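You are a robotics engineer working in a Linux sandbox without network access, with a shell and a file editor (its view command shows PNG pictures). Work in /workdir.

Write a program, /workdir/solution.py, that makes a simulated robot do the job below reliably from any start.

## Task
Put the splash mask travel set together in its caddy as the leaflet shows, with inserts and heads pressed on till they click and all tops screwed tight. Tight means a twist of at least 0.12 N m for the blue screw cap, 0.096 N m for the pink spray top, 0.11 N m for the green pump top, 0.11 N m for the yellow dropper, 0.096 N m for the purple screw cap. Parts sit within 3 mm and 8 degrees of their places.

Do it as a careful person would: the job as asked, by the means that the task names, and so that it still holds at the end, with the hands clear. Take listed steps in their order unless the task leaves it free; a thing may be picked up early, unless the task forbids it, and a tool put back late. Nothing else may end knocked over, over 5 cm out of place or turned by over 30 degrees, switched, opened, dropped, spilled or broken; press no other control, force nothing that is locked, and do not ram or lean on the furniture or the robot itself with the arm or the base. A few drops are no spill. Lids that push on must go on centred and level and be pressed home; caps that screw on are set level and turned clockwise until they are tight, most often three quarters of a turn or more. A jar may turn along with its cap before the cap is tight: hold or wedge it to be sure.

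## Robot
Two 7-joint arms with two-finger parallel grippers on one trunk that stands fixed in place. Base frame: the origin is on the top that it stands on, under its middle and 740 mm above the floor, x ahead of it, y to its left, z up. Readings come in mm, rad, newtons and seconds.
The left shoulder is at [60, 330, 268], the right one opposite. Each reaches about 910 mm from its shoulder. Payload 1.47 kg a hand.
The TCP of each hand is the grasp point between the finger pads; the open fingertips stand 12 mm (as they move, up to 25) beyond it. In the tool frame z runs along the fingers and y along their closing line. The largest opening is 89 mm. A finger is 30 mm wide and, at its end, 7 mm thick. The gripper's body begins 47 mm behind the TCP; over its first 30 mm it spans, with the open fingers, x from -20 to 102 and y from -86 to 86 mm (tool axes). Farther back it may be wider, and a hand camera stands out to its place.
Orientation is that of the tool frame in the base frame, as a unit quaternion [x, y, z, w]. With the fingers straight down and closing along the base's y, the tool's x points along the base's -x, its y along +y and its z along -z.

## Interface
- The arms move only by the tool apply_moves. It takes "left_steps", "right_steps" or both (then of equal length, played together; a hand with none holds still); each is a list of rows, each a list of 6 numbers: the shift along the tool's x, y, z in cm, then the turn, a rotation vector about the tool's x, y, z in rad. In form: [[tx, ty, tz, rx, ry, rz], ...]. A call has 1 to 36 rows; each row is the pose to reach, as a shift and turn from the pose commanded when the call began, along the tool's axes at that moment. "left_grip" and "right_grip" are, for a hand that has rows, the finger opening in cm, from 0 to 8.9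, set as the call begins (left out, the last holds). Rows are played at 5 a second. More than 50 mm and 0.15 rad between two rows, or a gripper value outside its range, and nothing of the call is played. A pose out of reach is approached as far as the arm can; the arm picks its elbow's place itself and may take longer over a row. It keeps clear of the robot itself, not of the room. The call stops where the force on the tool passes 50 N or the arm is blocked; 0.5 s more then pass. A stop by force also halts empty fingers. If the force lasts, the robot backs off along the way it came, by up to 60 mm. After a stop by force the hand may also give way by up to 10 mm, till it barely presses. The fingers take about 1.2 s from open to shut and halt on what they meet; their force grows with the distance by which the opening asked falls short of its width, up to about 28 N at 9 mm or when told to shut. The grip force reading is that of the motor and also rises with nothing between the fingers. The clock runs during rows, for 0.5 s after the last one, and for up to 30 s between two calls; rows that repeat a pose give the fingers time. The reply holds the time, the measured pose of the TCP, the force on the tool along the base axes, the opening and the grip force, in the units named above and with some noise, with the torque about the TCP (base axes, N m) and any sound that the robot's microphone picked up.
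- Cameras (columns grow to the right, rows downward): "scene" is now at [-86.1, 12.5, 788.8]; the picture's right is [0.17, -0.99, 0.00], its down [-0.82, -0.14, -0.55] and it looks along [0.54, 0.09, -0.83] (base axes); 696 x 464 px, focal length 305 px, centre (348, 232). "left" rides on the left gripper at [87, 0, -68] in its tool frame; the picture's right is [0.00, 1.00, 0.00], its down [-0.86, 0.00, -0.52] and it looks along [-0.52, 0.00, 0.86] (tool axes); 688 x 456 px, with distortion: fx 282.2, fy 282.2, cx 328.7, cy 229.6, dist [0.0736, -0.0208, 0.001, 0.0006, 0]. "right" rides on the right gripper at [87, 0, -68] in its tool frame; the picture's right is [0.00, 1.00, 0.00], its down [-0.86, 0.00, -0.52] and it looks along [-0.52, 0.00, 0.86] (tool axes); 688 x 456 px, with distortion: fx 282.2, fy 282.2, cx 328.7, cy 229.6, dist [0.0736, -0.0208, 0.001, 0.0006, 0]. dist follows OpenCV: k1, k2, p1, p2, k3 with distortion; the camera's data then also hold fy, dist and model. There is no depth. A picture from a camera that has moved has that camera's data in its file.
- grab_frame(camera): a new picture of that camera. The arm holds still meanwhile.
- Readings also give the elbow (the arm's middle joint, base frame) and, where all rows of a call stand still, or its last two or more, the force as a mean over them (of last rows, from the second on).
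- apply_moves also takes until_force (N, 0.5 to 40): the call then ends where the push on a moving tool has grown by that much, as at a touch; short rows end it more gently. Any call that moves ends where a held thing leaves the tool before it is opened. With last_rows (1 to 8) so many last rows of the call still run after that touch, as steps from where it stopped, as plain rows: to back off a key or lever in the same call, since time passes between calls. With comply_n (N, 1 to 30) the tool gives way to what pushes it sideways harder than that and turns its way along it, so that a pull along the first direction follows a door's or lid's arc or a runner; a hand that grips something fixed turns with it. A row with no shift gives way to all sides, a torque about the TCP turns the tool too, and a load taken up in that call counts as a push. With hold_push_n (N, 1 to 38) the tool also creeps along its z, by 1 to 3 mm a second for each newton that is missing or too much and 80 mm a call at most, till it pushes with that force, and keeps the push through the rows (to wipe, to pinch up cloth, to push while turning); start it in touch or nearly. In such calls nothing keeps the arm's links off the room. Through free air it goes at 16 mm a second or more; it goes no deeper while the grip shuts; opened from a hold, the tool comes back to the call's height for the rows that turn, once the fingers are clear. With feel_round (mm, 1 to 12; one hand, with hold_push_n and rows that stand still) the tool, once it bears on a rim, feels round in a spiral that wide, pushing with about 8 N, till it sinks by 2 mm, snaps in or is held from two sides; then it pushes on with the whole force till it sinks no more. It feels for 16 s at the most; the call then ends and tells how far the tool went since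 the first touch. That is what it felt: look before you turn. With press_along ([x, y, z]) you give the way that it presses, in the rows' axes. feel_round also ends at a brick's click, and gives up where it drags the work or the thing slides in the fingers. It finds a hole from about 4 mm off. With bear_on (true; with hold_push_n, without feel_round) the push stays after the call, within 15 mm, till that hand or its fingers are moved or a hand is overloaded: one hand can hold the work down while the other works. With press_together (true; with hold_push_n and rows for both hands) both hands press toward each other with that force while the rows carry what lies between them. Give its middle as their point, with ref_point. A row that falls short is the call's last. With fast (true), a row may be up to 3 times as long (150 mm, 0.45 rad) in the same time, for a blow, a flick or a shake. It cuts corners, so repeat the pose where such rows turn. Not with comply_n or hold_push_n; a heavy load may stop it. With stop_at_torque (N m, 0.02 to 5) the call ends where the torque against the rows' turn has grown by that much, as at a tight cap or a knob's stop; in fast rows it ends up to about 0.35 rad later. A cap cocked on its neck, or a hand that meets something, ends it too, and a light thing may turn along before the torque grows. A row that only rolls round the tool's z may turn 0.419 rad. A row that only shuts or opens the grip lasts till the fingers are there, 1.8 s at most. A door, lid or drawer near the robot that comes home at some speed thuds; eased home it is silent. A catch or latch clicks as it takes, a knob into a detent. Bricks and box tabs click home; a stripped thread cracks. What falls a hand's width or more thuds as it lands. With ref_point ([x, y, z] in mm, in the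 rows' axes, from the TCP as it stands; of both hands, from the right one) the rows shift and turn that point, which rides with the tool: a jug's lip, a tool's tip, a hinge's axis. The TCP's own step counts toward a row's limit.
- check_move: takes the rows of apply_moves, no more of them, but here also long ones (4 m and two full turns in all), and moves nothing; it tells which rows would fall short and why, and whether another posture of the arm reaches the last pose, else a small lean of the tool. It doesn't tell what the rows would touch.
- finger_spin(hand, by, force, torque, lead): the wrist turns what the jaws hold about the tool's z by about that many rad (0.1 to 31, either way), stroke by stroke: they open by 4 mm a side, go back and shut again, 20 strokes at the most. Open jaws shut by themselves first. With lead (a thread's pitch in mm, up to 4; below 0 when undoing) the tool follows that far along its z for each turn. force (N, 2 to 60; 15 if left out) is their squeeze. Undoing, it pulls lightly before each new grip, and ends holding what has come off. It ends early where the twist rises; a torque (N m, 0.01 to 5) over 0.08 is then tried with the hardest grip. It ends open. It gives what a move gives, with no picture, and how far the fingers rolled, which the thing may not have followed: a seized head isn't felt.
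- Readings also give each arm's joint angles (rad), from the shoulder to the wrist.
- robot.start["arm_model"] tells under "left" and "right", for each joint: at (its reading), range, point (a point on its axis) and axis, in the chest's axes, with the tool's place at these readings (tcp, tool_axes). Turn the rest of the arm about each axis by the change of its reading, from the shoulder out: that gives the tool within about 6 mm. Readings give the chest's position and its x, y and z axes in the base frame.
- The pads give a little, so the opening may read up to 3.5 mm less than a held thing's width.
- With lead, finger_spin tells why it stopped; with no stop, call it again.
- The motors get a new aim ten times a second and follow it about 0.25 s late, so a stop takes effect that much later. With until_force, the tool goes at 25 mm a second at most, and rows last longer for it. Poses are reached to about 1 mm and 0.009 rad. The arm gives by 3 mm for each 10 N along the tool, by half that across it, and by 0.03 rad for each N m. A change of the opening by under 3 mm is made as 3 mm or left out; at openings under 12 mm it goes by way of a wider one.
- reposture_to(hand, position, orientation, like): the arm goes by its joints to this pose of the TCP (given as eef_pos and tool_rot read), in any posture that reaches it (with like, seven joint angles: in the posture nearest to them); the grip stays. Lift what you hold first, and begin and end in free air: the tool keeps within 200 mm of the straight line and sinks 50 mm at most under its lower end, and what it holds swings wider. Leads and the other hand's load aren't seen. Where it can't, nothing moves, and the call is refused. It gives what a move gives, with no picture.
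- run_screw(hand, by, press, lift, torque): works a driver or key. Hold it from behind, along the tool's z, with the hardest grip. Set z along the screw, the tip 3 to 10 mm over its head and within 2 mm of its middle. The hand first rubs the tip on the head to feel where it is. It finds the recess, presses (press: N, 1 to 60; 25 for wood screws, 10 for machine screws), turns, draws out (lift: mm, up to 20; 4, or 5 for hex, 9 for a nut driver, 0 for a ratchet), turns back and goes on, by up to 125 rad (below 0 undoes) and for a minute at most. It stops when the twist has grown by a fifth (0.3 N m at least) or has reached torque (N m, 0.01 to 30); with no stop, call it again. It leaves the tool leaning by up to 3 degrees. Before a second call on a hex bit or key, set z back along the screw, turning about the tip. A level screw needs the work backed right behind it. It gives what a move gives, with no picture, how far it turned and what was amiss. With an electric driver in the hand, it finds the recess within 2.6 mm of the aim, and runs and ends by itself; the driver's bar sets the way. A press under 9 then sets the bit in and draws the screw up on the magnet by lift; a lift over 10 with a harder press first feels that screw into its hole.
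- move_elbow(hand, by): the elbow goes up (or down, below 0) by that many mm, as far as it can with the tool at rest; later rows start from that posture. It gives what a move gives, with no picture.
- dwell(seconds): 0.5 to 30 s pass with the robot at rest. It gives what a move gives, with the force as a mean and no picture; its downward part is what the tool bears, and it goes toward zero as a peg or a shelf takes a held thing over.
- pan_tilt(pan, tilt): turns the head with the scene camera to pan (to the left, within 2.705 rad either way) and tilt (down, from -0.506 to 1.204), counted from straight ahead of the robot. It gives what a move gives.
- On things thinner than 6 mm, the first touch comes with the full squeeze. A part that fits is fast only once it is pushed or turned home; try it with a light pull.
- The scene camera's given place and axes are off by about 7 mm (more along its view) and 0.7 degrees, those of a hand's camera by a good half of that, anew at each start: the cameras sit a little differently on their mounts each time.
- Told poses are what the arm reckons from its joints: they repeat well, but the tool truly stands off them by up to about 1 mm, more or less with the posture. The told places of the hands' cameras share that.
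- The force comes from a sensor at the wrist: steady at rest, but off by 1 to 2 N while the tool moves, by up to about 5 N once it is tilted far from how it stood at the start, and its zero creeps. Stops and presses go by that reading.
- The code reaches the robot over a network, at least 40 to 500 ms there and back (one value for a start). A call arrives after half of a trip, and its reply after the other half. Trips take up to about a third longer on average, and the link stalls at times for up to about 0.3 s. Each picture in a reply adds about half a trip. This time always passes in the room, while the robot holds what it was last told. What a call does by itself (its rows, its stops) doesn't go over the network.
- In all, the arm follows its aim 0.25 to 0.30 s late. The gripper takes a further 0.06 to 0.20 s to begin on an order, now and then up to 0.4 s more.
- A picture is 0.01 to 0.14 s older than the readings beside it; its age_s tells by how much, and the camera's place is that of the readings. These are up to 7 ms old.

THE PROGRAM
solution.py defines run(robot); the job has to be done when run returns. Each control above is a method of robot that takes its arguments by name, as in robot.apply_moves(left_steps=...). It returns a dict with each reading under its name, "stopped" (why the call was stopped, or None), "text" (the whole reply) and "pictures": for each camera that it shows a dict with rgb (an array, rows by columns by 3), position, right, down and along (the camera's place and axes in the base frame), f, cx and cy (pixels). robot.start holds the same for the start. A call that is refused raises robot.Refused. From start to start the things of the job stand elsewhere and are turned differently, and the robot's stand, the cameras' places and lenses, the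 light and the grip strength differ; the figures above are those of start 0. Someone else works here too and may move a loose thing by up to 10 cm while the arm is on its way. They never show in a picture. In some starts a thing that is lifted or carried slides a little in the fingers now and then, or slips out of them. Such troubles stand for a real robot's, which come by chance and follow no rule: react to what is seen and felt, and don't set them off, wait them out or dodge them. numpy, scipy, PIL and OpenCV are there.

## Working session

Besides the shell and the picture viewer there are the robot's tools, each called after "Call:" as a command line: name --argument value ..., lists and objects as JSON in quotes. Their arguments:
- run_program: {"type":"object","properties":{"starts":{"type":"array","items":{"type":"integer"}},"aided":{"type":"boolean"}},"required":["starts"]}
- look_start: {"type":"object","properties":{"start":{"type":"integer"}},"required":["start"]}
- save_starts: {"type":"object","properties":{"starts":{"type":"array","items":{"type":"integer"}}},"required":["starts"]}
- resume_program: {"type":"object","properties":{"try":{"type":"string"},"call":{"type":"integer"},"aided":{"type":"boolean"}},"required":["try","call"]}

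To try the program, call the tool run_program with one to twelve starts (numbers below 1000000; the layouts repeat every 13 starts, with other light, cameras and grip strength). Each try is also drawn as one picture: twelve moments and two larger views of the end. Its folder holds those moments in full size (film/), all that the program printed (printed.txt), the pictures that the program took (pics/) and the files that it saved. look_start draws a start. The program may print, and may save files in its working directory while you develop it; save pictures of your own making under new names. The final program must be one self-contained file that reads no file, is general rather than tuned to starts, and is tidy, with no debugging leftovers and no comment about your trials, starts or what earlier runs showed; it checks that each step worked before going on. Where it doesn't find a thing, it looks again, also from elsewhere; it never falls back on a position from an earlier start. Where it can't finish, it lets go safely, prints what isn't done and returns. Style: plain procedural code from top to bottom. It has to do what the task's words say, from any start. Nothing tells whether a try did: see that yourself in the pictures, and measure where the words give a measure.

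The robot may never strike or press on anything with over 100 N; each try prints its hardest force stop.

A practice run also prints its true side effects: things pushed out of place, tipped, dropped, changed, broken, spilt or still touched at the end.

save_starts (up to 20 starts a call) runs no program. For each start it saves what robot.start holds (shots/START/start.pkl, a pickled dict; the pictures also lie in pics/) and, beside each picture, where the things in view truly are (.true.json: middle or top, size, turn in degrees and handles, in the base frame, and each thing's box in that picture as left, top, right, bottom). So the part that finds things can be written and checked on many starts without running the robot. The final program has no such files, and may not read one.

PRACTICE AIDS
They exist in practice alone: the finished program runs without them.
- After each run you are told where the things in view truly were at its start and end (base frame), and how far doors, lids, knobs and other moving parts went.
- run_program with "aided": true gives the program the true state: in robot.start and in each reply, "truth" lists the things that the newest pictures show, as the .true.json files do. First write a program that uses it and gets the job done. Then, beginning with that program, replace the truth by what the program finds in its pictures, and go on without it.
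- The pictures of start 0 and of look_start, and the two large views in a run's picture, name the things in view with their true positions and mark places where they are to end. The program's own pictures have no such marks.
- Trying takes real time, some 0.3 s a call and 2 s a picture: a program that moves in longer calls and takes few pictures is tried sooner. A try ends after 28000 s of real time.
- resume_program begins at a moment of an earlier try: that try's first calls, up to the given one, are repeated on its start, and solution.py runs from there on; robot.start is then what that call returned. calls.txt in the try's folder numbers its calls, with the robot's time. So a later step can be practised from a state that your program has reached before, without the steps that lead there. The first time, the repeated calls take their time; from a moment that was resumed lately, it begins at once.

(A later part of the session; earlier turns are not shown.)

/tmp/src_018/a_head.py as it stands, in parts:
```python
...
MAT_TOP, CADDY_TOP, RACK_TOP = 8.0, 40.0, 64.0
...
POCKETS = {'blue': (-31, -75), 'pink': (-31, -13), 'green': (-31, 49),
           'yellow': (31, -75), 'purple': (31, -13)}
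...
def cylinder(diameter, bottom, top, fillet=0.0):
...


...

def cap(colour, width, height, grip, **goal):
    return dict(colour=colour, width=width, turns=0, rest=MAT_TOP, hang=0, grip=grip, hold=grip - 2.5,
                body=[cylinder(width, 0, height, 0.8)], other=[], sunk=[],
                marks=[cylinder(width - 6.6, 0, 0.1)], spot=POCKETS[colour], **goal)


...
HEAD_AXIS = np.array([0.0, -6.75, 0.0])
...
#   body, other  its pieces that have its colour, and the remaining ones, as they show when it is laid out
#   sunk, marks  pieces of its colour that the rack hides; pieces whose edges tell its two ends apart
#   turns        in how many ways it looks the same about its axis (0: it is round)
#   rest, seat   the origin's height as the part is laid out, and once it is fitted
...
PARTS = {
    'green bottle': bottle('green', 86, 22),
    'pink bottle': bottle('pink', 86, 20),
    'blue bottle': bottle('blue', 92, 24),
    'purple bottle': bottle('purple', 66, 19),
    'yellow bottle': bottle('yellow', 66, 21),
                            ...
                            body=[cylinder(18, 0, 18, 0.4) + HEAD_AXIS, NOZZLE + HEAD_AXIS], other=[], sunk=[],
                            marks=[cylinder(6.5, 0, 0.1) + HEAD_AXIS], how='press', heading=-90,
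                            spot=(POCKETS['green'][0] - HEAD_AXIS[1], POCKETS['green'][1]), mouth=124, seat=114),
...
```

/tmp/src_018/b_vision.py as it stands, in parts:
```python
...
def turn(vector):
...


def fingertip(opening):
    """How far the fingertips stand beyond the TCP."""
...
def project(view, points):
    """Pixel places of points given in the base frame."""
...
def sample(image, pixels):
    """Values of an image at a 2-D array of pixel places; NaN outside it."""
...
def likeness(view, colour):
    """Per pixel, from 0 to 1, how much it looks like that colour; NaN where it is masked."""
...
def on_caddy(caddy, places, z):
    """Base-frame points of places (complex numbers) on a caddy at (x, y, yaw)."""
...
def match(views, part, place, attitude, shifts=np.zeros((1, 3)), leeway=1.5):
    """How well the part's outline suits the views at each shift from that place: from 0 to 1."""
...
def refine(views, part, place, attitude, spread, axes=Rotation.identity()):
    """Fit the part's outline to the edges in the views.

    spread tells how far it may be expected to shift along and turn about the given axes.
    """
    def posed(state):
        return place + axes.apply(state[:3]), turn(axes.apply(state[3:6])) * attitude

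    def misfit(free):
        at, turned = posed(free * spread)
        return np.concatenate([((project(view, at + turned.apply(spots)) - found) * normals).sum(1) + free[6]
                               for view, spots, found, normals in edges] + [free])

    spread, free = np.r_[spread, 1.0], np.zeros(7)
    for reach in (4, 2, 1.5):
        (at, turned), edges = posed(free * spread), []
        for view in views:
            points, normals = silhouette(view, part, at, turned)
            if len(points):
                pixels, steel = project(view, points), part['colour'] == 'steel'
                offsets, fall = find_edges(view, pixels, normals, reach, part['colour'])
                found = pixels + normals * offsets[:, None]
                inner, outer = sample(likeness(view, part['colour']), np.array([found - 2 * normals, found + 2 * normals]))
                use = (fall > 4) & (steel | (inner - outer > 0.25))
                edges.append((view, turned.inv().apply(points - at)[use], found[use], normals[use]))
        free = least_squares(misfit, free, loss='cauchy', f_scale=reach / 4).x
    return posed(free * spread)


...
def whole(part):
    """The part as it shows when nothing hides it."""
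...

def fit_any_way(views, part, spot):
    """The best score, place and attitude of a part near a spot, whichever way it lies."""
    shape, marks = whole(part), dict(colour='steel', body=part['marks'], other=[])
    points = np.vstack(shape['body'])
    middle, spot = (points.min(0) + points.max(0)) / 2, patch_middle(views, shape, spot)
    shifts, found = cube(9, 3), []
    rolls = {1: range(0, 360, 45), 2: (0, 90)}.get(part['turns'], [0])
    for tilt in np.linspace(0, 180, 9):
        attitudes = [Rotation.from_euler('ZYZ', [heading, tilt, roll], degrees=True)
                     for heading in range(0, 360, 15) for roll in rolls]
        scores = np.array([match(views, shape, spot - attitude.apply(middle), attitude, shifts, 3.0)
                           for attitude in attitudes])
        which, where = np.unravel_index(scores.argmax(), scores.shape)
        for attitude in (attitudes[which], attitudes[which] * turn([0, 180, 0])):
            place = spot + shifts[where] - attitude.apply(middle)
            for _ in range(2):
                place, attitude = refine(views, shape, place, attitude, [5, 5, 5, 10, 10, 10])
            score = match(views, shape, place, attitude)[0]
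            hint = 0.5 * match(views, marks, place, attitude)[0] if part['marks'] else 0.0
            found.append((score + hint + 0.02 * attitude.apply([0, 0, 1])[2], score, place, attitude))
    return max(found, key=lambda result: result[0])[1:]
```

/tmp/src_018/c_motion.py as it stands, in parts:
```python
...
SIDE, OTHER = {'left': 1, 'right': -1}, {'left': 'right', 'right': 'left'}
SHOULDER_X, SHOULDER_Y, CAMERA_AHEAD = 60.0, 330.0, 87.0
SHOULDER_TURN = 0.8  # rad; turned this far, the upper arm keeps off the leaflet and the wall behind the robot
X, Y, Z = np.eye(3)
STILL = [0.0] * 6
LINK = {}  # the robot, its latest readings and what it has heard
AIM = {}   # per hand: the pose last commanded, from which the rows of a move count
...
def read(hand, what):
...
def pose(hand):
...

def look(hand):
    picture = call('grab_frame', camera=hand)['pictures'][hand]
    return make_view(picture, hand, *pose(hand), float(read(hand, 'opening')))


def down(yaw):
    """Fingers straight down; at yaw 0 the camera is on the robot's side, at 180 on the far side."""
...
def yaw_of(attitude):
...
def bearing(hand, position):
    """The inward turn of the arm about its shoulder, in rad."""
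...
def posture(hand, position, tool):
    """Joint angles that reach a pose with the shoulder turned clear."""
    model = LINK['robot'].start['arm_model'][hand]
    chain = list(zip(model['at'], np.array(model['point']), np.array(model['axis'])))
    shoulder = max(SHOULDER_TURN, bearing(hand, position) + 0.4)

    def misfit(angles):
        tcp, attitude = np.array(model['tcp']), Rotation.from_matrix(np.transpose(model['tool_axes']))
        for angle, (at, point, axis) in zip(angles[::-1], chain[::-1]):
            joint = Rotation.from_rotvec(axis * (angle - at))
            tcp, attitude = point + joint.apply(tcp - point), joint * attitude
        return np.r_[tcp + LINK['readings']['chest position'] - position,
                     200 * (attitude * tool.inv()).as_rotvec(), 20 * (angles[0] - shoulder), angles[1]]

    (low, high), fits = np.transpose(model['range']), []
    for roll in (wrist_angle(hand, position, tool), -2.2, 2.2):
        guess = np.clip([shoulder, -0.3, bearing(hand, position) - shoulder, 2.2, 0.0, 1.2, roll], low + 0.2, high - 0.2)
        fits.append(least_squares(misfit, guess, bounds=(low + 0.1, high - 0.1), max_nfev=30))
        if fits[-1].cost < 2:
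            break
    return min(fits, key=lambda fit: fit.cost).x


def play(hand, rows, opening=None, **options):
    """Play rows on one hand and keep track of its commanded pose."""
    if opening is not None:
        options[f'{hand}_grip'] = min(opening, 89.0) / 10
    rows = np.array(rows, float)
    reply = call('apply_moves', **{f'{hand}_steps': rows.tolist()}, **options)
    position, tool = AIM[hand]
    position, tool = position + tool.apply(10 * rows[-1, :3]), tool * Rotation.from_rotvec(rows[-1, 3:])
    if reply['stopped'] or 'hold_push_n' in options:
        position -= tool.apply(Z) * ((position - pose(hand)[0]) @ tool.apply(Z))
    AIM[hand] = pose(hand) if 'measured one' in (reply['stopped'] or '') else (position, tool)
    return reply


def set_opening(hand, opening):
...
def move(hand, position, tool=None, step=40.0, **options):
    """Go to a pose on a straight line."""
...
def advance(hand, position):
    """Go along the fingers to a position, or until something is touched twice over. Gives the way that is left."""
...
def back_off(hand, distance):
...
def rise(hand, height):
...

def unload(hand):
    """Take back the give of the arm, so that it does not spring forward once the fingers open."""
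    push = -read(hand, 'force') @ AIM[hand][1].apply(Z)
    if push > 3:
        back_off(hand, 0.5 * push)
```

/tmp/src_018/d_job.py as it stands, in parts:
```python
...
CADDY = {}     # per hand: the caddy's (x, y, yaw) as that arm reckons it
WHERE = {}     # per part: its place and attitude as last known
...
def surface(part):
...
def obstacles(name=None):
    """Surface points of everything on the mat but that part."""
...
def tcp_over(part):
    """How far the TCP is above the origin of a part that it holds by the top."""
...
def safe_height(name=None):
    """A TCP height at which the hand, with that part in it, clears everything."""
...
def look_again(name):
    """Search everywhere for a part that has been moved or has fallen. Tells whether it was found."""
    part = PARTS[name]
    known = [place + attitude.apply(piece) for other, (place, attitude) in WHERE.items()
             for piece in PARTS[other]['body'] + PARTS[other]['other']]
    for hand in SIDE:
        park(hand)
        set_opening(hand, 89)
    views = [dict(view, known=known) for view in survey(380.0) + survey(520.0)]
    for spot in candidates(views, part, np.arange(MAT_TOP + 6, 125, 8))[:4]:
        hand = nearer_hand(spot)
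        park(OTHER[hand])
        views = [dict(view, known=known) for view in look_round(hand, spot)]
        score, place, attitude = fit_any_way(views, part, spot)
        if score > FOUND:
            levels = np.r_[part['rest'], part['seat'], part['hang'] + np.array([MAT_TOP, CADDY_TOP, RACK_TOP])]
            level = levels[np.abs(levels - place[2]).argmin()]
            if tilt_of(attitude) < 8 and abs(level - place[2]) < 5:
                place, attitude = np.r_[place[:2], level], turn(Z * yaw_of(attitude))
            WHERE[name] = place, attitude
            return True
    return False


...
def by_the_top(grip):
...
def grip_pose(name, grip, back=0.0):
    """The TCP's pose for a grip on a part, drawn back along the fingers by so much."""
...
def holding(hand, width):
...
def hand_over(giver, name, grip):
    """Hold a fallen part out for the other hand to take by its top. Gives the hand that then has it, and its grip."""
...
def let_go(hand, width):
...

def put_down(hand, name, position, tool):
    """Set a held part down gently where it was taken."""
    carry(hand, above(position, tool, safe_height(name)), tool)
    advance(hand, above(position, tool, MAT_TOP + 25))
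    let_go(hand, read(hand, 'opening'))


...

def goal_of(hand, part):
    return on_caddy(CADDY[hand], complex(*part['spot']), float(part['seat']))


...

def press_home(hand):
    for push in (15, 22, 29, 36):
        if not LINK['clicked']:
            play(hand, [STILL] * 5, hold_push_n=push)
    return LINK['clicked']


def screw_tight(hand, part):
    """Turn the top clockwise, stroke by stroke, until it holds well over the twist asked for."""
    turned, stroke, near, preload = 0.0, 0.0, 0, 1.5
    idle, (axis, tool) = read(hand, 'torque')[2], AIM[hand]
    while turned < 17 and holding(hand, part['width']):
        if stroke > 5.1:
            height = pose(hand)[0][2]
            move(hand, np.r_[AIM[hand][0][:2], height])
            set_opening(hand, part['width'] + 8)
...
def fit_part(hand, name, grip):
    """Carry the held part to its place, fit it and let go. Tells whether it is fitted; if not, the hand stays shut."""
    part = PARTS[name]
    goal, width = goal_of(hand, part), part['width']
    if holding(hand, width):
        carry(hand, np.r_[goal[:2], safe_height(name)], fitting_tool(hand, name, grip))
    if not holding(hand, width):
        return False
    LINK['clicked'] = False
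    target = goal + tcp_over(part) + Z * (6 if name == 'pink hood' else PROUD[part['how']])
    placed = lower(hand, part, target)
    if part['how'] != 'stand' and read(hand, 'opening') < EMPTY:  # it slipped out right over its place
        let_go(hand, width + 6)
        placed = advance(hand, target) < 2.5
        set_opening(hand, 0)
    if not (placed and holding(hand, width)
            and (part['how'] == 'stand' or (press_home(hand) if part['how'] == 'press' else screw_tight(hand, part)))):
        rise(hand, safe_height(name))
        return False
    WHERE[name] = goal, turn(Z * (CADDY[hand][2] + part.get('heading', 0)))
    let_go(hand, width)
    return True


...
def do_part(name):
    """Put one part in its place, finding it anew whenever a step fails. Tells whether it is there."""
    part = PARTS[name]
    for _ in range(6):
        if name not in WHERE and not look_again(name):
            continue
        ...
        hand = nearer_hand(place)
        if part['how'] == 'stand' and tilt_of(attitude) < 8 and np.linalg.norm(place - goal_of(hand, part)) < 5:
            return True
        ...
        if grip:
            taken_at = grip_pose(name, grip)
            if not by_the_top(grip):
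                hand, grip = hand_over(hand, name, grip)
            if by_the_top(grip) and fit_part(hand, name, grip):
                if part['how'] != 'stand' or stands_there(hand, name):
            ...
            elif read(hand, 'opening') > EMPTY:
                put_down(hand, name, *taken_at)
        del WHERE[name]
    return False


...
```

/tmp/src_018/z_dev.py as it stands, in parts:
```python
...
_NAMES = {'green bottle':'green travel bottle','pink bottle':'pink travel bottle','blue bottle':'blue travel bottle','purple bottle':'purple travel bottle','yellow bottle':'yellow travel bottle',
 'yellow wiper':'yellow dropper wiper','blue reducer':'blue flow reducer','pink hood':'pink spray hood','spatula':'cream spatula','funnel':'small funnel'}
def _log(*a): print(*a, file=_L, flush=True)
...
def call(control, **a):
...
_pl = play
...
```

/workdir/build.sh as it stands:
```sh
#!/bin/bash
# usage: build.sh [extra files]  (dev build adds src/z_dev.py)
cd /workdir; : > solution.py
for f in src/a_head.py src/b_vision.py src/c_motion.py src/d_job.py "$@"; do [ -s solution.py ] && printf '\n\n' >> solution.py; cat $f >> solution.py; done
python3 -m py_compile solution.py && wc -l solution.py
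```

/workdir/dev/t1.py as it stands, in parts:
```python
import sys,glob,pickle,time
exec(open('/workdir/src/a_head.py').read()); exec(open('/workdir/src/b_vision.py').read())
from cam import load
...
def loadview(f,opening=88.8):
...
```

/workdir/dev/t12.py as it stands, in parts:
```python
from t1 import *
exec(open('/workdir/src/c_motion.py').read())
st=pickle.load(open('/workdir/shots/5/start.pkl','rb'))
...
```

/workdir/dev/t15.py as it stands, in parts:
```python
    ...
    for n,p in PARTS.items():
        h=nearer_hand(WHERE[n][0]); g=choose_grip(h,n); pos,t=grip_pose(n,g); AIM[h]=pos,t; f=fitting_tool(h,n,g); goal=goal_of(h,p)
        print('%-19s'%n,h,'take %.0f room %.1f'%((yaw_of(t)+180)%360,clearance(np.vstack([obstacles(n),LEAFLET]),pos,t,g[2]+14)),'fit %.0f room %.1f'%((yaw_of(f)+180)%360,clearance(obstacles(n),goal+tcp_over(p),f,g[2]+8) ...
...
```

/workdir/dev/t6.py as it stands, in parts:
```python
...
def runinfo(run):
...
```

```bash
cd /workdir && python3 - <<'E'
p='src/a_head.py'; s=open(p).read()
s=s.replace("""def cap(colour, width, height, grip, **goal):
    return dict(colour=colour, width=width, turns=0, rest=MAT_TOP, hang=0, grip=grip, hold=grip - 2.5,
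                body=[cylinder(width, 0, height, 0.8)], other=[], sunk=[],
                marks=[cylinder(width - 6.6, 0, 0.1)], spot=POCKETS[colour], **goal)
""","""def cap(colour, width, height, grip, **goal):
    return dict(colour=colour, width=width, turns=0, rest=MAT_TOP, hang=0, grip=grip, hold=grip - 2.5,
                body=[cylinder(width, 0, height, 0.8)], other=[], sunk=[], marks=[],
                bore=width - 6.6, spot=POCKETS[colour], **goal)
""")
s=s.replace("""                            marks=[cylinder(6.5, 0, 0.1) + HEAD_AXIS], how='press', heading=-90,""","""                            marks=[], bore=6.5, how='press', heading=-90,""")
s=s.replace("""#   sunk, marks  pieces of its colour that the rack hides; pieces whose edges tell its two ends apart
""","""#   sunk         pieces of its colour that the rack hides
#   marks, bore  what tells its two ends apart: the edges of these pieces, or a hole this wide in its lower end
""")
open(p,'w').write(s)

p='src/b_vision.py'; s=open(p).read()
s=s.replace('''def fit_any_way(views, part, spot):
    """The best score, place and attitude of a part near a spot, whichever way it lies."""
    shape, marks = whole(part), dict(colour='steel', body=part['marks'], other=[])
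''','''def right_way_round(views, part, place, attitude):
    """Evidence that the part's ends are as this pose has them, and not swapped."""
    if part['marks']:
        return 0.5 * match(views, dict(colour='steel', body=part['marks'], other=[]), place, attitude)[0]
    low, high = part['body'][0].min(0), part['body'][0].max(0)
    circle, votes = np.exp(2j * np.pi * np.arange(16) / 16), [0.0]
    for z, outward in ((low[2], -1), (high[2], 1)) if 'bore' in part else ():
        rings = complex(*(low + high)[:2] / 2) + np.outer([part['bore'], part['bore'] + high[0] - low[0]], circle) / 4
        points = place + attitude.apply(np.c_[rings.real.ravel(), rings.imag.ravel(), np.full(32, z)])
        for view in views:
            ray = view['eye'] - points[0]
            if outward * attitude.apply([0, 0, 1]) @ ray > 0.3 * np.linalg.norm(ray):
                hole, rim = np.median(sample(view['rgb'], project(view, points.reshape(2, 16, 3))).max(2), 1)
                votes.append(-outward * np.clip(0.8 - hole / (rim + 1), -0.2, 0.2))
    return np.nanmean(votes)


def fit_any_way(views, part, spot):
    """The best score, place and attitude of a part near a spot, whichever way it lies."""
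    shape = whole(part)
''')
s=s.replace("""            hint = 0.5 * match(views, marks, place, attitude)[0] if part['marks'] else 0.0
""","""            hint = right_way_round(views, part, place, attitude)
""")
s=s.replace("""                inner, outer = sample(likeness(view, part['colour']), np.array([found - 2 * normals, found + 2 * normals]))
""","""                inner, outer = sample(likeness(view, part['colour']), found + np.multiply.outer([-2, 2], normals))
""")
open(p,'w').write(s)

p='src/c_motion.py'; s=open(p).read()
s=s.replace("""        guess = np.clip([shoulder, -0.3, bearing(hand, position) - shoulder, 2.2, 0.0, 1.2, roll], low + 0.2, high - 0.2)
        fits.append(least_squares(misfit, guess, bounds=(low + 0.1, high - 0.1), max_nfev=30))
""","""        guess = [shoulder, -0.3, bearing(hand, position) - shoulder, 2.2, 0.0, 1.2, roll]
        fits.append(least_squares(misfit, np.clip(guess, low + 0.2, high - 0.2), bounds=(low + 0.1, high - 0.1),
                                  max_nfev=30))
""")
s=s.replace("""    if reply['stopped'] or 'hold_push_n' in options:
        position -= tool.apply(Z) * ((position - pose(hand)[0]) @ tool.apply(Z))
""","""    if reply['stopped'] or 'hold_push_n' in options:
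        give = 0.0 if reply['stopped'] else GIVE * push_of(hand)
        position += tool.apply(Z) * ((pose(hand)[0] - position) @ tool.apply(Z) + give)
""")
s=s.replace("""X, Y, Z = np.eye(3)
""","""GIVE, BOW = 0.55, 0.18  # mm for each N of a downward push: how far the arm yields upward, and away from its shoulder
X, Y, Z = np.eye(3)
""")
s=s.replace('''def look(hand):''','''def push_of(hand):
    return -read(hand, 'force') @ pose(hand)[1].apply(Z)


def look(hand):''')
s=s[:s.index("def unload(hand):")]+'''def unload(hand):
    """Take back the give of the arm, so that it does not spring forward once the fingers open."""
    if push_of(hand) > 3:
        back_off(hand, 0.9 * GIVE * push_of(hand))


def press(hand, push):
    """Push straight down with that force, then ease off."""
    position, tool = AIM[hand]
    inward = [SHOULDER_X, SIDE[hand] * SHOULDER_Y, position[2]] - position
    shift = tool.inv().apply(inward) * BOW * push / np.linalg.norm(inward)
    play(hand, np.outer([0.4, 0.8, 1, 1, 1, 1], np.r_[shift / 10, 0, 0, 0]), hold_push_n=push)
    move(hand, np.r_[position[:2], pose(hand)[0][2]], step=4)
'''
open(p,'w').write(s)

p='src/d_job.py'; s=open(p).read()
old=s[s.index("def press_home(hand):"):s.index("def screw_tight")]
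s=s.replace(old,'''def press_home(hand, part):
    """Press the held part on till it clicks; where it needs more than the grip can pass on, with the fingertips."""
    press(hand, 15)
    if not LINK['clicked']:
        top = on_caddy(CADDY[hand], complex(*POCKETS[part['bottle']]), part['seat'] + surface(part)[:, 2].max())
        set_opening(hand, part['width'] + 8)
        rise(hand, top[2] + 35)
        move(hand, top + 35 * Z, opening=0)
        set_opening(hand, 0)
        advance(hand, top + fingertip(0) * Z)
    for push in (22, 29, 36):
        if not LINK['clicked']:
            press(hand, push)
    return LINK['clicked']


''')
open(p,'w').write(s)
E
grep -n "spot" src/*.py | head -40
```

```text
src/a_head.py:49:                other=[], sunk=[], marks=[], how='stand', spot=POCKETS[colour], mouth=CADDY_TOP, seat=16)
src/a_head.py:55:                marks=list(other), how='press', spot=POCKETS[colour], mouth=neck_top, seat=neck_top)
src/a_head.py:61:                marks=other + [cylinder(tube, -hang, 0)], how='screw', spot=POCKETS[colour], **goal)
src/a_head.py:67:                bore=width - 6.6, spot=POCKETS[colour], **goal)
src/a_head.py:103:                            spot=(POCKETS['green'][0] - HEAD_AXIS[1], POCKETS['green'][1]), mouth=124, seat=114),
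src/a_head.py:107:                    how='stand', spot=SPATULA_SLOT, mouth=CADDY_TOP, seat=20),
src/a_head.py:111:                   how='stand', spot=FUNNEL_HOLE, mouth=CADDY_TOP, seat=20),
src/b_vision.py:207:        spots = np.stack([np.interp(marks, ends, column) for column in corners.T], -1)
src/b_vision.py:208:        pixels, free = project(view, spots), np.ones(len(marks), bool)
src/b_vision.py:212:        points.append(spots[free])
src/b_vision.py:254:        return np.concatenate([((project(view, at + turned.apply(spots)) - found) * normals).sum(1) + free[6]
src/b_vision.py:255:                               for view, spots, found, normals in edges] + [free])
src/b_vision.py:312:    spots = [spot for spot in candidates(views, part, [top])
src/b_vision.py:313:             if spot[0] > LEAFLET_FOOT + top / 3 and not over_caddy(caddy, spot)]
src/b_vision.py:314:    found = [best_match(views, part, np.r_[spot[:2], part['rest']], upright_attitudes(part), 9) for spot in spots[:8]]
src/b_vision.py:335:def patch_middle(views, part, spot):
src/b_vision.py:336:    """The middle of the space round a spot where the views agree on the part's colour."""
src/b_vision.py:341:        seen = np.array([sample(likeness(view, part['colour']), project(view, (spot + offsets)[None]))[0]
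src/b_vision.py:344:        spot = spot + np.average(offsets, 0, weights)
src/b_vision.py:345:    return spot
src/b_vision.py:365:def fit_any_way(views, part, spot):
src/b_vision.py:366:    """The best score, place and attitude of a part near a spot, whichever way it lies."""
src/b_vision.py:369:    middle, spot = (points.min(0) + points.max(0)) / 2, patch_middle(views, shape, spot)
src/b_vision.py:375:        scores = np.array([match(views, shape, spot - attitude.apply(middle), attitude, shifts, 3.0)
src/b_vision.py:379:            place = spot + shifts[where] - attitude.apply(middle)
src/c_motion.py:160:    spot = np.array([400.0, SIDE[hand] * 400.0, 280.0])
src/c_motion.py:161:    if np.linalg.norm(AIM[hand][0] - spot) > 10:
src/c_motion.py:162:        travel(hand, spot, down(180))
src/d_job.py:94:def look_round(hand, spot):
src/d_job.py:95:    """Views of a spot from four sides."""
src/d_job.py:98:        tool = down(180 + side - SIDE[hand] * np.degrees(bearing(hand, spot)))
src/d_job.py:99:        position = np.r_[spot[:2], max(safe_height(), 165.0)] + tool.apply(40 * X)
src/d_job.py:114:    for spot in candidates(views, part, np.arange(MAT_TOP + 6, 125, 8))[:4]:
src/d_job.py:115:        hand = nearer_hand(spot)
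src/d_job.py:117:        views = [dict(view, known=known) for view in look_round(hand, spot)]
src/d_job.py:118:        score, place, attitude = fit_any_way(views, part, spot)
src/d_job.py:331:    return on_caddy(CADDY[hand], complex(*part['spot']), float(part['seat']))
```

```bash
cd /workdir && python3 - <<'E'
p='src/d_job.py'; s=open(p).read()
old=s[s.index("def press_home(hand, part):"):s.index("def screw_tight")]
s=s.replace(old,'''def press_home(hand, name):
    """Press the held part on till it clicks; with the shut fingertips, if it needs more than the grip passes on."""
    press(hand, 15)
    if not LINK['clicked']:
        part, (place, attitude) = PARTS[name], seated(hand, name)
        top = place + attitude.apply(np.r_[part['body'][0][:, :2].mean(0), surface(part)[:, 2].max()])
        set_opening(hand, part['width'] + 8)
        rise(hand, top[2] + 35)
        set_opening(hand, 0)
        move(hand, top + 35 * Z)
        advance(hand, top + fingertip(0) * Z)
        for push in (22, 29, 36):
            if not LINK['clicked']:
                press(hand, push)
        back_off(hand, 5)
    return LINK['clicked']


''')
s=s.replace('''def goal_of(hand, part):
    return on_caddy(CADDY[hand], complex(*part['spot']), float(part['seat']))
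''','''def seated(hand, name):
    """A part's place and attitude once it is fitted."""
    part, caddy = PARTS[name], CADDY[hand]
    return on_caddy(caddy, complex(*part['spot']), float(part['seat'])), turn(Z * (caddy[2] + part.get('heading', 0)))
''')
s=s.replace('''    part = PARTS[name]
    position = goal_of(hand, part) + tcp_over(part)
    if part['how'] == 'screw':
        return down(180 + np.degrees(2.6 - SIDE[hand] * bearing(hand, position)))
    yaw = CADDY[hand][2] + (part.get('heading', 0) + yaw_of(grip[1]) + 180 if part['turns'] else 0)
''','''    part, (place, attitude) = PARTS[name], seated(hand, name)
    position = place + tcp_over(part)
    if part['how'] == 'screw':
        return down(180 + np.degrees(2.6 - SIDE[hand] * bearing(hand, position)))
    yaw = yaw_of(attitude) + (yaw_of(grip[1]) + 180 if part['turns'] else 0)
''')
s=s.replace("goal, width = goal_of(hand, part), part['width']","goal, width = seated(hand, name)[0], part['width']")
s=s.replace("(press_home(hand) if","(press_home(hand, name) if")
s=s.replace("""    if not (placed and holding(hand, width)
            and (part['how'] == 'stand' or (press_home(hand, name) if part['how'] == 'press' else screw_tight(hand, part)))):
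        rise(hand, safe_height(name))
        return False
    WHERE[name] = goal, turn(Z * (CADDY[hand][2] + part.get('heading', 0)))
    let_go(hand, width)
    return True
""","""    fitted = placed and holding(hand, width)
    if fitted and part['how'] != 'stand':
        fitted = press_home(hand, name) if part['how'] == 'press' else screw_tight(hand, part)
    if fitted:
        WHERE[name] = seated(hand, name)
        let_go(hand, width)
    else:
        rise(hand, safe_height(name))
    return fitted
""")
s=s.replace("np.linalg.norm(place - goal_of(hand, part)) < 5","np.linalg.norm(place - seated(hand, name)[0]) < 5")
s=s.replace('''def put_down(hand, name, position, tool):
    """Set a held part down gently where it was taken."""
''','''def free_spot(hand, name):
    """The place on that hand's side of the mat that is farthest from everything."""
    places = np.arange(-70, 71, 20)[:, None] + 1j * SIDE[hand] * np.arange(140, 301, 20)
    taken = obstacles(name)[:, :2]
    return max(on_caddy(CADDY[hand], places.ravel(), MAT_TOP),
               key=lambda spot: np.linalg.norm(taken - spot[:2], axis=1).min())


def put_down(hand, name, position, tool):
    """Set a held part down gently."""
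''')
s=s.replace("""            taken_at = grip_pose(name, grip)
            if not by_the_top(grip):
                hand, grip = hand_over(hand, name, grip)
""","""            resting_place = grip_pose(name, grip)
            if not by_the_top(grip):
                hand, grip = hand_over(hand, name, grip)
                resting_place = free_spot(hand, name), down(180)
""").replace("put_down(hand, name, *taken_at)","put_down(hand, name, *resting_place)")
open(p,'w').write(s)
E
grep -n "goal_of" src/*.py dev/t15.py | cut -c1-80; sed -i 's/goal=goal_of(h,p)/goal=seated(h,n)[0]/' dev/t15.py; python3 dev/t15.py | head -17 | cut -c1-70
cd dev; cat > t16.py <<'E'
from t6 import *
pics,cal=runinfo('018_start32'); part=PARTS['blue screw cap']; ims=[]
for lo,hi,pl in ((353,360,[561,154,30.]),(486,493,[563,162,30.])):
    V=[loadview(p['f'],p['op']) for p in pics if lo<=p['n']<=hi]
    t=time.time(); s,a,r=fit_any_way(V,part,np.array(pl)); print(s,a,r.apply([0,0,1]),right_way_round(V,part,a,r),time.time()-t)
E
python3 t16.py
```

```text
dev/t15.py:21:        h=nearer_hand(WHERE[n][0]); g=choose_grip(h,n); pos,t=grip
green bottle        right take 180 room 14.0 fit 180 room 90.4 [np.flo
pink bottle         right take 180 room 19.9 fit 180 room 10.0 [np.flo
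blue bottle         right take 180 room 94.5 fit 180 room 14.0 [np.flo
purple bottle       right take 180 room 15.7 fit 180 room 26.0 [np.flo
yellow bottle       right take 180 room 30.0 fit 180 room 11.5 [np.flo
purple ball insert  left take 210 room 6.7 fit 180 room 30.0 [np.float
yellow wiper        left take 180 room 13.4 fit 180 room 29.0 [np.floa
blue reducer        left take 180 room 35.0 fit 180 room 99.0 [np.floa
green pump top      left take 120 room 15.7 fit 295 room 0.0 [np.float
pink spray top      left take 180 room 41.8 fit 288 room 0.0 [np.float
purple screw cap    left take 180 room 13.6 fit 293 room 0.0 [np.float
yellow dropper      left take 240 room 14.5 fit 288 room 0.0 [np.float
blue screw cap      left take 180 room 29.0 fit 283 room 0.0 [np.float
white pump head     left take 270 room 20.0 fit 270 room 0.0 [np.float
pink hood           left take 180 room 51.0 fit 180 room 0.0 [np.float
spatula             left take 270 room 99.0 fit 180 room 0.0 [np.float
funnel              left take 180 room 99.0 fit 180 room 1.5 [np.float
0.6317029446363449 [560.63 154.42   8.09] [ 0.01 -0.01  1.  ] 0.15714193284511566 5.295939683914185
0.609480507671833 [562.2  161.49  35.25] [-0.01  0.01 -1.  ] 0.1600000023841858 4.780158996582031
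```

```bash
cd /workdir && cat > dev/x_inject.py <<'E'
# development only: lets go of parts in mid carry to exercise the recovery
_R = dict(done=set(), miss={}); _P = dict(bottle=0.25, other=0.4)
_carry = carry
def carry(hand, position, tool):
    name = _S['cur']
    if 'rng' not in _R: _R['rng'] = np.random.default_rng(int(abs(CADDY['left'][0])*1e5) % 100000)
    rng = _R['rng']
    if name in _R['done']: return _carry(hand, position, tool)
    _R['done'].add(name)
    if rng.random() > _P['bottle' if 'bottle' in name else 'other']: return _carry(hand, position, tool)
    rise(hand, position[2]); a = AIM[hand][0].copy(); b = np.array(position); n = np.linalg.norm(b-a); d = (b-a)/n
    s = rng.uniform(0, n-60); move(hand, a+d*s)
    move(hand, a+d*min(s+rng.choice([20, 80]), n), opening=PARTS[name]['width']+12)
    call('dwell', seconds=1.5); _pl(hand, [STILL], 0); _S.update(held=None, off=None)
    _log('EV DROP', name, 'at', (a+d*s).round())
class _GiveUp(Exception): pass
_la = look_again
def look_again(name):
    r = _la(name)
    if not r:
        _R['miss'][name] = _R['miss'].get(name, 0)+1
        if _R['miss'][name] >= 2: raise _GiveUp
    return r
_dp2 = do_part; _BAD = []
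def do_part(name):
    c = {'white pump head': 'green'}.get(name, PARTS[name]['colour'])
    if any(PARTS[b]['colour'] == c and ('bottle' in b or PARTS[name]['how'] == 'press') for b in _BAD):
        _BAD.append(name); return True
    try: ok = _dp2(name)
    except _GiveUp: ok = False
    t = _S['T'].get(_NAMES.get(name, name)); _log('EV RESULT', name, ok, t and (t['centre'], t['tilt']))
    if not ok: _BAD.append(name); print('failed', name)
    return True
E
./build.sh src/z_dev.py dev/x_inject.py
```

```text
1294 solution.py
```

Call:
run_program --starts '[36,37,38,39,40,41]' --aided true

```text
start 36: the program ran to its end; ended at 1935 s after 1231 calls; force stops 0; side effects: none; picture: runs/019_start36/film.png
truly, at the start (base frame, mm): blue travel bottle middle [503.0, -150.0, 54.0], turned 90.0 degrees; pink travel bottle middle [383.0, -280.0, 51.0], turned 90.0 degrees; green travel bottle middle [503.0, -220.0, 51.0], turned 90.0 degrees; yellow travel bottle middle [383.0, -140.0, 41.0], turned 90.0 degrees; purple travel bottle middle [383.0, -210.0, 41.0], turned 90.0 degrees; small funnel middle [341.0, 382.0, 69.0], turned 90.0 degrees; cream spatula middle [407.0, 382.0, 84.0], turned 90.0 degrees; blue flow reducer middle [405.0, 222.0, 64.0], turned 90.0 degrees; yellow dropper wiper middle [405.0, 274.0, 64.0], turned 90.0 degrees; purple ball insert middle [405.0, 326.0, 67.0], turned 90.0 degrees; blue screw cap middle [508.0, 210.0, 22.0], turned 90.0 degrees; pink spray top middle [341.0, 222.0, 60.0], turned 90.0 degrees; green pump top middle [341.0, 274.0, 58.0], turned 90.0 degrees; yellow dropper middle [341.0, 326.0, 73.0], turned 90.0 degrees; purple screw cap middle [508.0, 270.0, 25.0], turned 90.0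 degrees; pink spray hood middle [508.0, 330.0, 21.0], turned 90.0 degrees
truly, at the end (base frame, mm): blue travel bottle middle [412.0, -36.0, 62.0], turned 90.0 degrees; pink travel bottle middle [412.0, 27.0, 59.0], turned 89.0 degrees; green travel bottle middle [412.0, 89.0, 59.0], turned 89.0 degrees; yellow travel bottle middle [474.0, -35.0, 49.0], turned 88.0 degrees; purple travel bottle middle [474.0, 27.0, 49.0], turned 88.0 degrees; small funnel middle [474.0, 89.0, 45.0], turned 90.0 degrees; cream spatula middle [443.0, 129.0, 60.0], turned 180.0 degrees; blue flow reducer middle [412.0, -36.0, 108.0], turned 89.0 degrees; blue screw cap middle [458.0, 222.0, 24.0], turned 11.0 degrees; pink spray top middle [412.0, 27.0, 84.0], turned 130.0 degrees; green pump top middle [412.0, 89.0, 82.0], turned -173.0 degrees; yellow dropper middle [474.0, -35.0, 78.0], turned 78.0 degrees; purple screw cap middle [474.0, 27.0, 85.0], turned 31.0 degrees; pink spray hood middle [412.0, 27.0, 120.0], turned 90.0 degrees; white pump head middle [418.0, 89.0, 123.0], turned 88.0 degrees; travel set board middle [433.0, 40.0, 32.0], turned 90.0 degrees
failed blue screw cap
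The travel set is put together.

start 37: the program ran to its end; ended at 2779 s after 1511 calls; force stops 0; side effects: none; picture: runs/019_start37/film.png
truly, at the start (base frame, mm): blue travel bottle middle [503.0, -150.0, 54.0], turned 90.0 degrees; pink travel bottle middle [383.0, -280.0, 51.0], turned 90.0 degrees; green travel bottle middle [503.0, -220.0, 51.0], turned 90.0 degrees; yellow travel bottle middle [383.0, -140.0, 41.0], turned 90.0 degrees; purple travel bottle middle [383.0, -210.0, 41.0], turned 90.0 degrees; small funnel middle [341.0, 382.0, 69.0], turned 90.0 degrees; cream spatula middle [407.0, 382.0, 84.0], turned 90.0 degrees; blue flow reducer middle [405.0, 222.0, 64.0], turned 90.0 degrees; yellow dropper wiper middle [405.0, 274.0, 64.0], turned 90.0 degrees; purple ball insert middle [405.0, 326.0, 67.0], turned 90.0 degrees; blue screw cap middle [508.0, 210.0, 22.0], turned 90.0 degrees; pink spray top middle [341.0, 222.0, 60.0], turned 90.0 degrees; green pump top middle [341.0, 274.0, 58.0], turned 90.0 degrees; yellow dropper middle [341.0, 326.0, 73.0], turned 90.0 degrees; purple screw cap middle [508.0, 270.0, 25.0], turned 90.0 degrees; pink spray hood middle [508.0, 330.0, 21.0], turned 90.0 degrees
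truly, at the end (base frame, mm): blue travel bottle middle [412.0, -35.0, 62.0], turned -2.0 degrees; pink travel bottle middle [412.0, 27.0, 59.0], turned 89.0 degrees; green travel bottle middle [413.0, 88.0, 59.0], turned 90.0 degrees; yellow travel bottle middle [474.0, -35.0, 49.0], turned 88.0 degrees; purple travel bottle middle [485.0, -97.0, 25.0], turned 81.0 degrees; small funnel middle [443.0, 182.0, 20.0], turned 34.0 degrees; cream spatula middle [444.0, 128.0, 60.0], turned 180.0 degrees; yellow dropper wiper middle [396.0, 183.0, 17.0], turned -86.0 degrees; purple ball insert middle [405.0, 326.0, 67.0], turned 90.0 degrees; blue screw cap middle [412.0, -35.0, 108.0], turned 16.0 degrees; pink spray top middle [412.0, 27.0, 84.0], turned 26.0 degrees; green pump top middle [413.0, 88.0, 82.0], turned -46.0 degrees; yellow dropper middle [474.0, -35.0, 78.0], turned 77.0 degrees; purple screw cap middle [508.0, 270.0, 25.0], turned 90.0 degrees; pink spray hood middle [412.0, 27.0, 120.0], turned 90.0 degrees; white pump head middle [419.0, 89.0, 123.0], turned 93.0 degrees
failed purple bottle
failed yellow wiper
failed funnel
The travel set is put together.

start 38: the program ran to its end; ended at 1814 s after 916 calls; force stops 0; side effects: none; picture: runs/019_start38/film.png
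truly, at the start (base frame, mm): blue travel bottle middle [503.0, -150.0, 54.0], turned 90.0 degrees; pink travel bottle middle [383.0, -280.0, 51.0], turned 90.0 degrees; green travel bottle middle [503.0, -220.0, 51.0], turned 90.0 degrees; yellow travel bottle middle [383.0, -140.0, 41.0], turned 90.0 degrees; purple travel bottle middle [383.0, -210.0, 41.0], turned 90.0 degrees; small funnel middle [341.0, 382.0, 69.0], turned 90.0 degrees; cream spatula middle [407.0, 382.0, 84.0], turned 90.0 degrees; blue flow reducer middle [405.0, 222.0, 64.0], turned 90.0 degrees; yellow dropper wiper middle [405.0, 274.0, 64.0], turned 90.0 degrees; purple ball insert middle [405.0, 326.0, 67.0], turned 90.0 degrees; blue screw cap middle [508.0, 210.0, 22.0], turned 90.0 degrees; pink spray top middle [341.0, 222.0, 60.0], turned 90.0 degrees; green pump top middle [341.0, 274.0, 58.0], turned 90.0 degrees; yellow dropper middle [341.0, 326.0, 73.0], turned 90.0 degrees; purple screw cap middle [508.0, 270.0, 25.0], turned 90.0 degrees; pink spray hood middle [508.0, 330.0, 21.0], turned 90.0 degrees
truly, at the end (base frame, mm): blue travel bottle middle [412.0, -35.0, 62.0], turned 88.0 degrees; pink travel bottle middle [412.0, 27.0, 59.0], turned 88.0 degrees; green travel bottle middle [412.0, 89.0, 59.0], turned 179.0 degrees; yellow travel bottle middle [474.0, -35.0, 49.0], turned 88.0 degrees; purple travel bottle middle [474.0, 27.0, 49.0], turned 88.0 degrees; small funnel middle [423.0, 201.0, 89.0], turned 90.0 degrees; cream spatula middle [444.0, 130.0, 60.0], turned 0.0 degrees; blue screw cap middle [412.0, -35.0, 108.0], turned 10.0 degrees; pink spray top middle [412.0, 27.0, 84.0], turned 24.0 degrees; green pump top middle [412.0, 89.0, 82.0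], turned -24.0 degrees; yellow dropper middle [474.0, -35.0, 78.0], turned 178.0 degrees; purple screw cap middle [474.0, 27.0, 85.0], turned 29.0 degrees; pink spray hood middle [412.0, 27.0, 120.0], turned 86.0 degrees; white pump head middle [418.0, 90.0, 123.0], turned 94.0 degrees; travel set board middle [433.0, 40.0, 32.0], turned 90.0 degrees; travel caddy middle [443.0, 40.0, 24.0], turned 90.0 degrees
failed funnel
The travel set is put together.

start 39: the program ran to its end; ended at 1459 s after 919 calls; force stops 0; side effects: none; picture: runs/019_start39/film.png
truly, at the start (base frame, mm): blue travel bottle middle [503.0, -150.0, 54.0], turned 90.0 degrees; green travel bottle middle [503.0, -220.0, 51.0], turned 90.0 degrees; yellow travel bottle middle [383.0, -140.0, 41.0], turned 90.0 degrees; purple travel bottle middle [383.0, -210.0, 41.0], turned 90.0 degrees; small funnel middle [341.0, 382.0, 69.0], turned 90.0 degrees; cream spatula middle [407.0, 382.0, 84.0], turned 90.0 degrees; blue flow reducer middle [405.0, 222.0, 64.0], turned 90.0 degrees; yellow dropper wiper middle [405.0, 274.0, 64.0], turned 90.0 degrees; purple ball insert middle [405.0, 326.0, 67.0], turned 90.0 degrees; blue screw cap middle [508.0, 210.0, 22.0], turned 90.0 degrees; pink spray top middle [341.0, 222.0, 60.0], turned 90.0 degrees; green pump top middle [341.0, 274.0, 58.0], turned 90.0 degrees; yellow dropper middle [341.0, 326.0, 73.0], turned 90.0 degrees; purple screw cap middle [508.0, 270.0, 25.0], turned 90.0 degrees; pink spray hood middle [508.0, 330.0, 21.0], turned 90.0 degrees; white pump head middle [515.0, 390.0, 17.0], turned 90.0 degrees
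truly, at the end (base frame, mm): blue travel bottle middle [412.0, -35.0, 62.0], turned 88.0 degrees; pink travel bottle middle [412.0, 27.0, 59.0], turned 89.0 degrees; green travel bottle middle [412.0, 89.0, 59.0], turned 88.0 degrees; yellow travel bottle middle [474.0, -35.0, 49.0], turned 178.0 degrees; purple travel bottle middle [474.0, 27.0, 49.0], turned 88.0 degrees; small funnel middle [475.0, 89.0, 45.0], turned 90.0 degrees; cream spatula middle [444.0, 133.0, 60.0], turned 0.0 degrees; yellow dropper wiper middle [497.0, 1.0, 50.0], turned -124.0 degrees; blue screw cap middle [412.0, -35.0, 108.0], turned 20.0 degrees; pink spray top middle [412.0, 27.0, 84.0], turned -171.0 degrees; green pump top middle [412.0, 89.0, 82.0], turned 84.0 degrees; yellow dropper middle [474.0, -35.0, 78.0], turned 84.0 degrees; purple screw cap middle [474.0, 27.0, 85.0], turned 15.0 degrees; pink spray hood middle [412.0, 27.0, 120.0], turned 90.0 degrees; white pump head middle [419.0, 89.0, 123.0], turned 93.0 degrees; travel set board middle [433.0, 40.0, 32.0], turned 90.0 degrees
failed yellow wiper
The travel set is put together.

start 40: the program ran to its end; ended at 1848 s after 1275 calls; force stops 0; side effects: none; picture: runs/019_start40/film.png
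truly, at the start (base frame, mm): blue travel bottle middle [503.0, -250.0, 54.0], turned 90.0 degrees; pink travel bottle middle [383.0, -380.0, 51.0], turned 90.0 degrees; green travel bottle middle [503.0, -320.0, 51.0], turned 90.0 degrees; yellow travel bottle middle [383.0, -240.0, 41.0], turned 90.0 degrees; purple travel bottle middle [383.0, -310.0, 41.0], turned 90.0 degrees; small funnel middle [341.0, 282.0, 69.0], turned 90.0 degrees; cream spatula middle [407.0, 282.0, 84.0], turned 90.0 degrees; blue flow reducer middle [405.0, 122.0, 64.0], turned 90.0 degrees; yellow dropper wiper middle [405.0, 174.0, 64.0], turned 90.0 degrees; purple ball insert middle [405.0, 226.0, 67.0], turned 90.0 degrees; blue screw cap middle [508.0, 110.0, 22.0], turned 90.0 degrees; pink spray top middle [341.0, 122.0, 60.0], turned 90.0 degrees; green pump top middle [341.0, 174.0, 58.0], turned 90.0 degrees; yellow dropper middle [341.0, 226.0, 73.0], turned 90.0 degrees; purple screw cap middle [508.0, 170.0, 25.0], turned 90.0 degrees; pink spray hood middle [508.0, 230.0, 21.0], turned 90.0 degrees
truly, at the end (base frame, mm): blue travel bottle middle [412.0, -135.0, 62.0], turned 88.0 degrees; pink travel bottle middle [426.0, -234.0, 25.0], turned 24.0 degrees; green travel bottle middle [412.0, -12.0, 59.0], turned 90.0 degrees; yellow travel bottle middle [474.0, -135.0, 49.0], turned 88.0 degrees; purple travel bottle middle [474.0, -73.0, 49.0], turned 88.0 degrees; small funnel middle [474.0, -11.0, 45.0], turned 91.0 degrees; cream spatula middle [443.0, 30.0, 60.0], turned -180.0 degrees; yellow dropper wiper middle [420.0, 81.0, 16.0], turned -50.0 degrees; blue screw cap middle [412.0, -135.0, 108.0], turned 3.0 degrees; pink spray top middle [341.0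, 122.0, 60.0], turned 90.0 degrees; green pump top middle [301.0, 170.0, 43.0], turned 68.0 degrees; yellow dropper middle [474.0, -135.0, 78.0], turned 78.0 degrees; purple screw cap middle [474.0, -73.0, 85.0], turned 23.0 degrees; pink spray hood middle [508.0, 230.0, 21.0], turned 90.0 degrees; white pump head middle [515.0, 290.0, 17.0], turned 90.0 degrees; travel caddy middle [443.0, -60.0, 24.0], turned 90.0 degrees
failed pink bottle
failed yellow wiper
failed green pump top
The travel set is put together.

start 41: the program ran to its end; ended at 3324 s after 1757 calls; force stops 0; side effects: none; picture: runs/019_start41/film.png
truly, at the start (base frame, mm): blue travel bottle middle [503.0, -150.0, 54.0], turned 90.0 degrees; pink travel bottle middle [383.0, -280.0, 51.0], turned 90.0 degrees; green travel bottle middle [503.0, -220.0, 51.0], turned 90.0 degrees; yellow travel bottle middle [383.0, -140.0, 41.0], turned 90.0 degrees; purple travel bottle middle [383.0, -210.0, 41.0], turned 90.0 degrees; small funnel middle [341.0, 382.0, 69.0], turned 90.0 degrees; cream spatula middle [407.0, 382.0, 84.0], turned 90.0 degrees; blue flow reducer middle [405.0, 222.0, 64.0], turned 90.0 degrees; yellow dropper wiper middle [405.0, 274.0, 64.0], turned 90.0 degrees; purple ball insert middle [405.0, 326.0, 67.0], turned 90.0 degrees; blue screw cap middle [508.0, 210.0, 22.0], turned 90.0 degrees; pink spray top middle [341.0, 222.0, 60.0], turned 90.0 degrees; green pump top middle [341.0, 274.0, 58.0], turned 90.0 degrees; yellow dropper middle [341.0, 326.0, 73.0], turned 90.0 degrees; purple screw cap middle [508.0, 270.0, 25.0], turned 90.0 degrees; pink spray hood middle [508.0, 330.0, 21.0], turned 90.0 degrees
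truly, at the end (base frame, mm): blue travel bottle middle [412.0, -35.0, 62.0], turned 88.0 degrees; pink travel bottle middle [412.0, 27.0, 59.0], turned -91.0 degrees; green travel bottle middle [412.0, 89.0, 59.0], turned 88.0 degrees; yellow travel bottle middle [496.0, -104.0, 25.0], turned -11.0 degrees; purple travel bottle middle [474.0, 27.0, 49.0], turned 88.0 degrees; small funnel middle [392.0, 220.0, 71.0], turned 81.0 degrees; cream spatula middle [443.0, 129.0, 60.0], turned 0.0 degrees; yellow dropper wiper middle [405.0, 274.0, 64.0], turned 90.0 degrees; purple ball insert middle [524.0, 293.0, 17.0], turned -53.0 degrees; blue screw cap middle [412.0, -35.0, 108.0], turned 20.0 degrees; pink spray top middle [412.0, 27.0, 84.0], turned 27.0 degrees; green pump top middle [412.0, 89.0, 82.0], turned -29.0 degrees; yellow dropper middle [341.0, 326.0, 73.0], turned 90.0 degrees; purple screw cap middle [474.0, 27.0, 85.0], turned -104.0 degrees; pink spray hood middle [412.0, 27.0, 120.0], turned 91.0 degrees; white pump head middle [466.0, 371.0, 17.0], turned 83.0 degrees
failed yellow bottle
failed purple ball insert
failed white pump head
failed funnel
The travel set is put together.
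```

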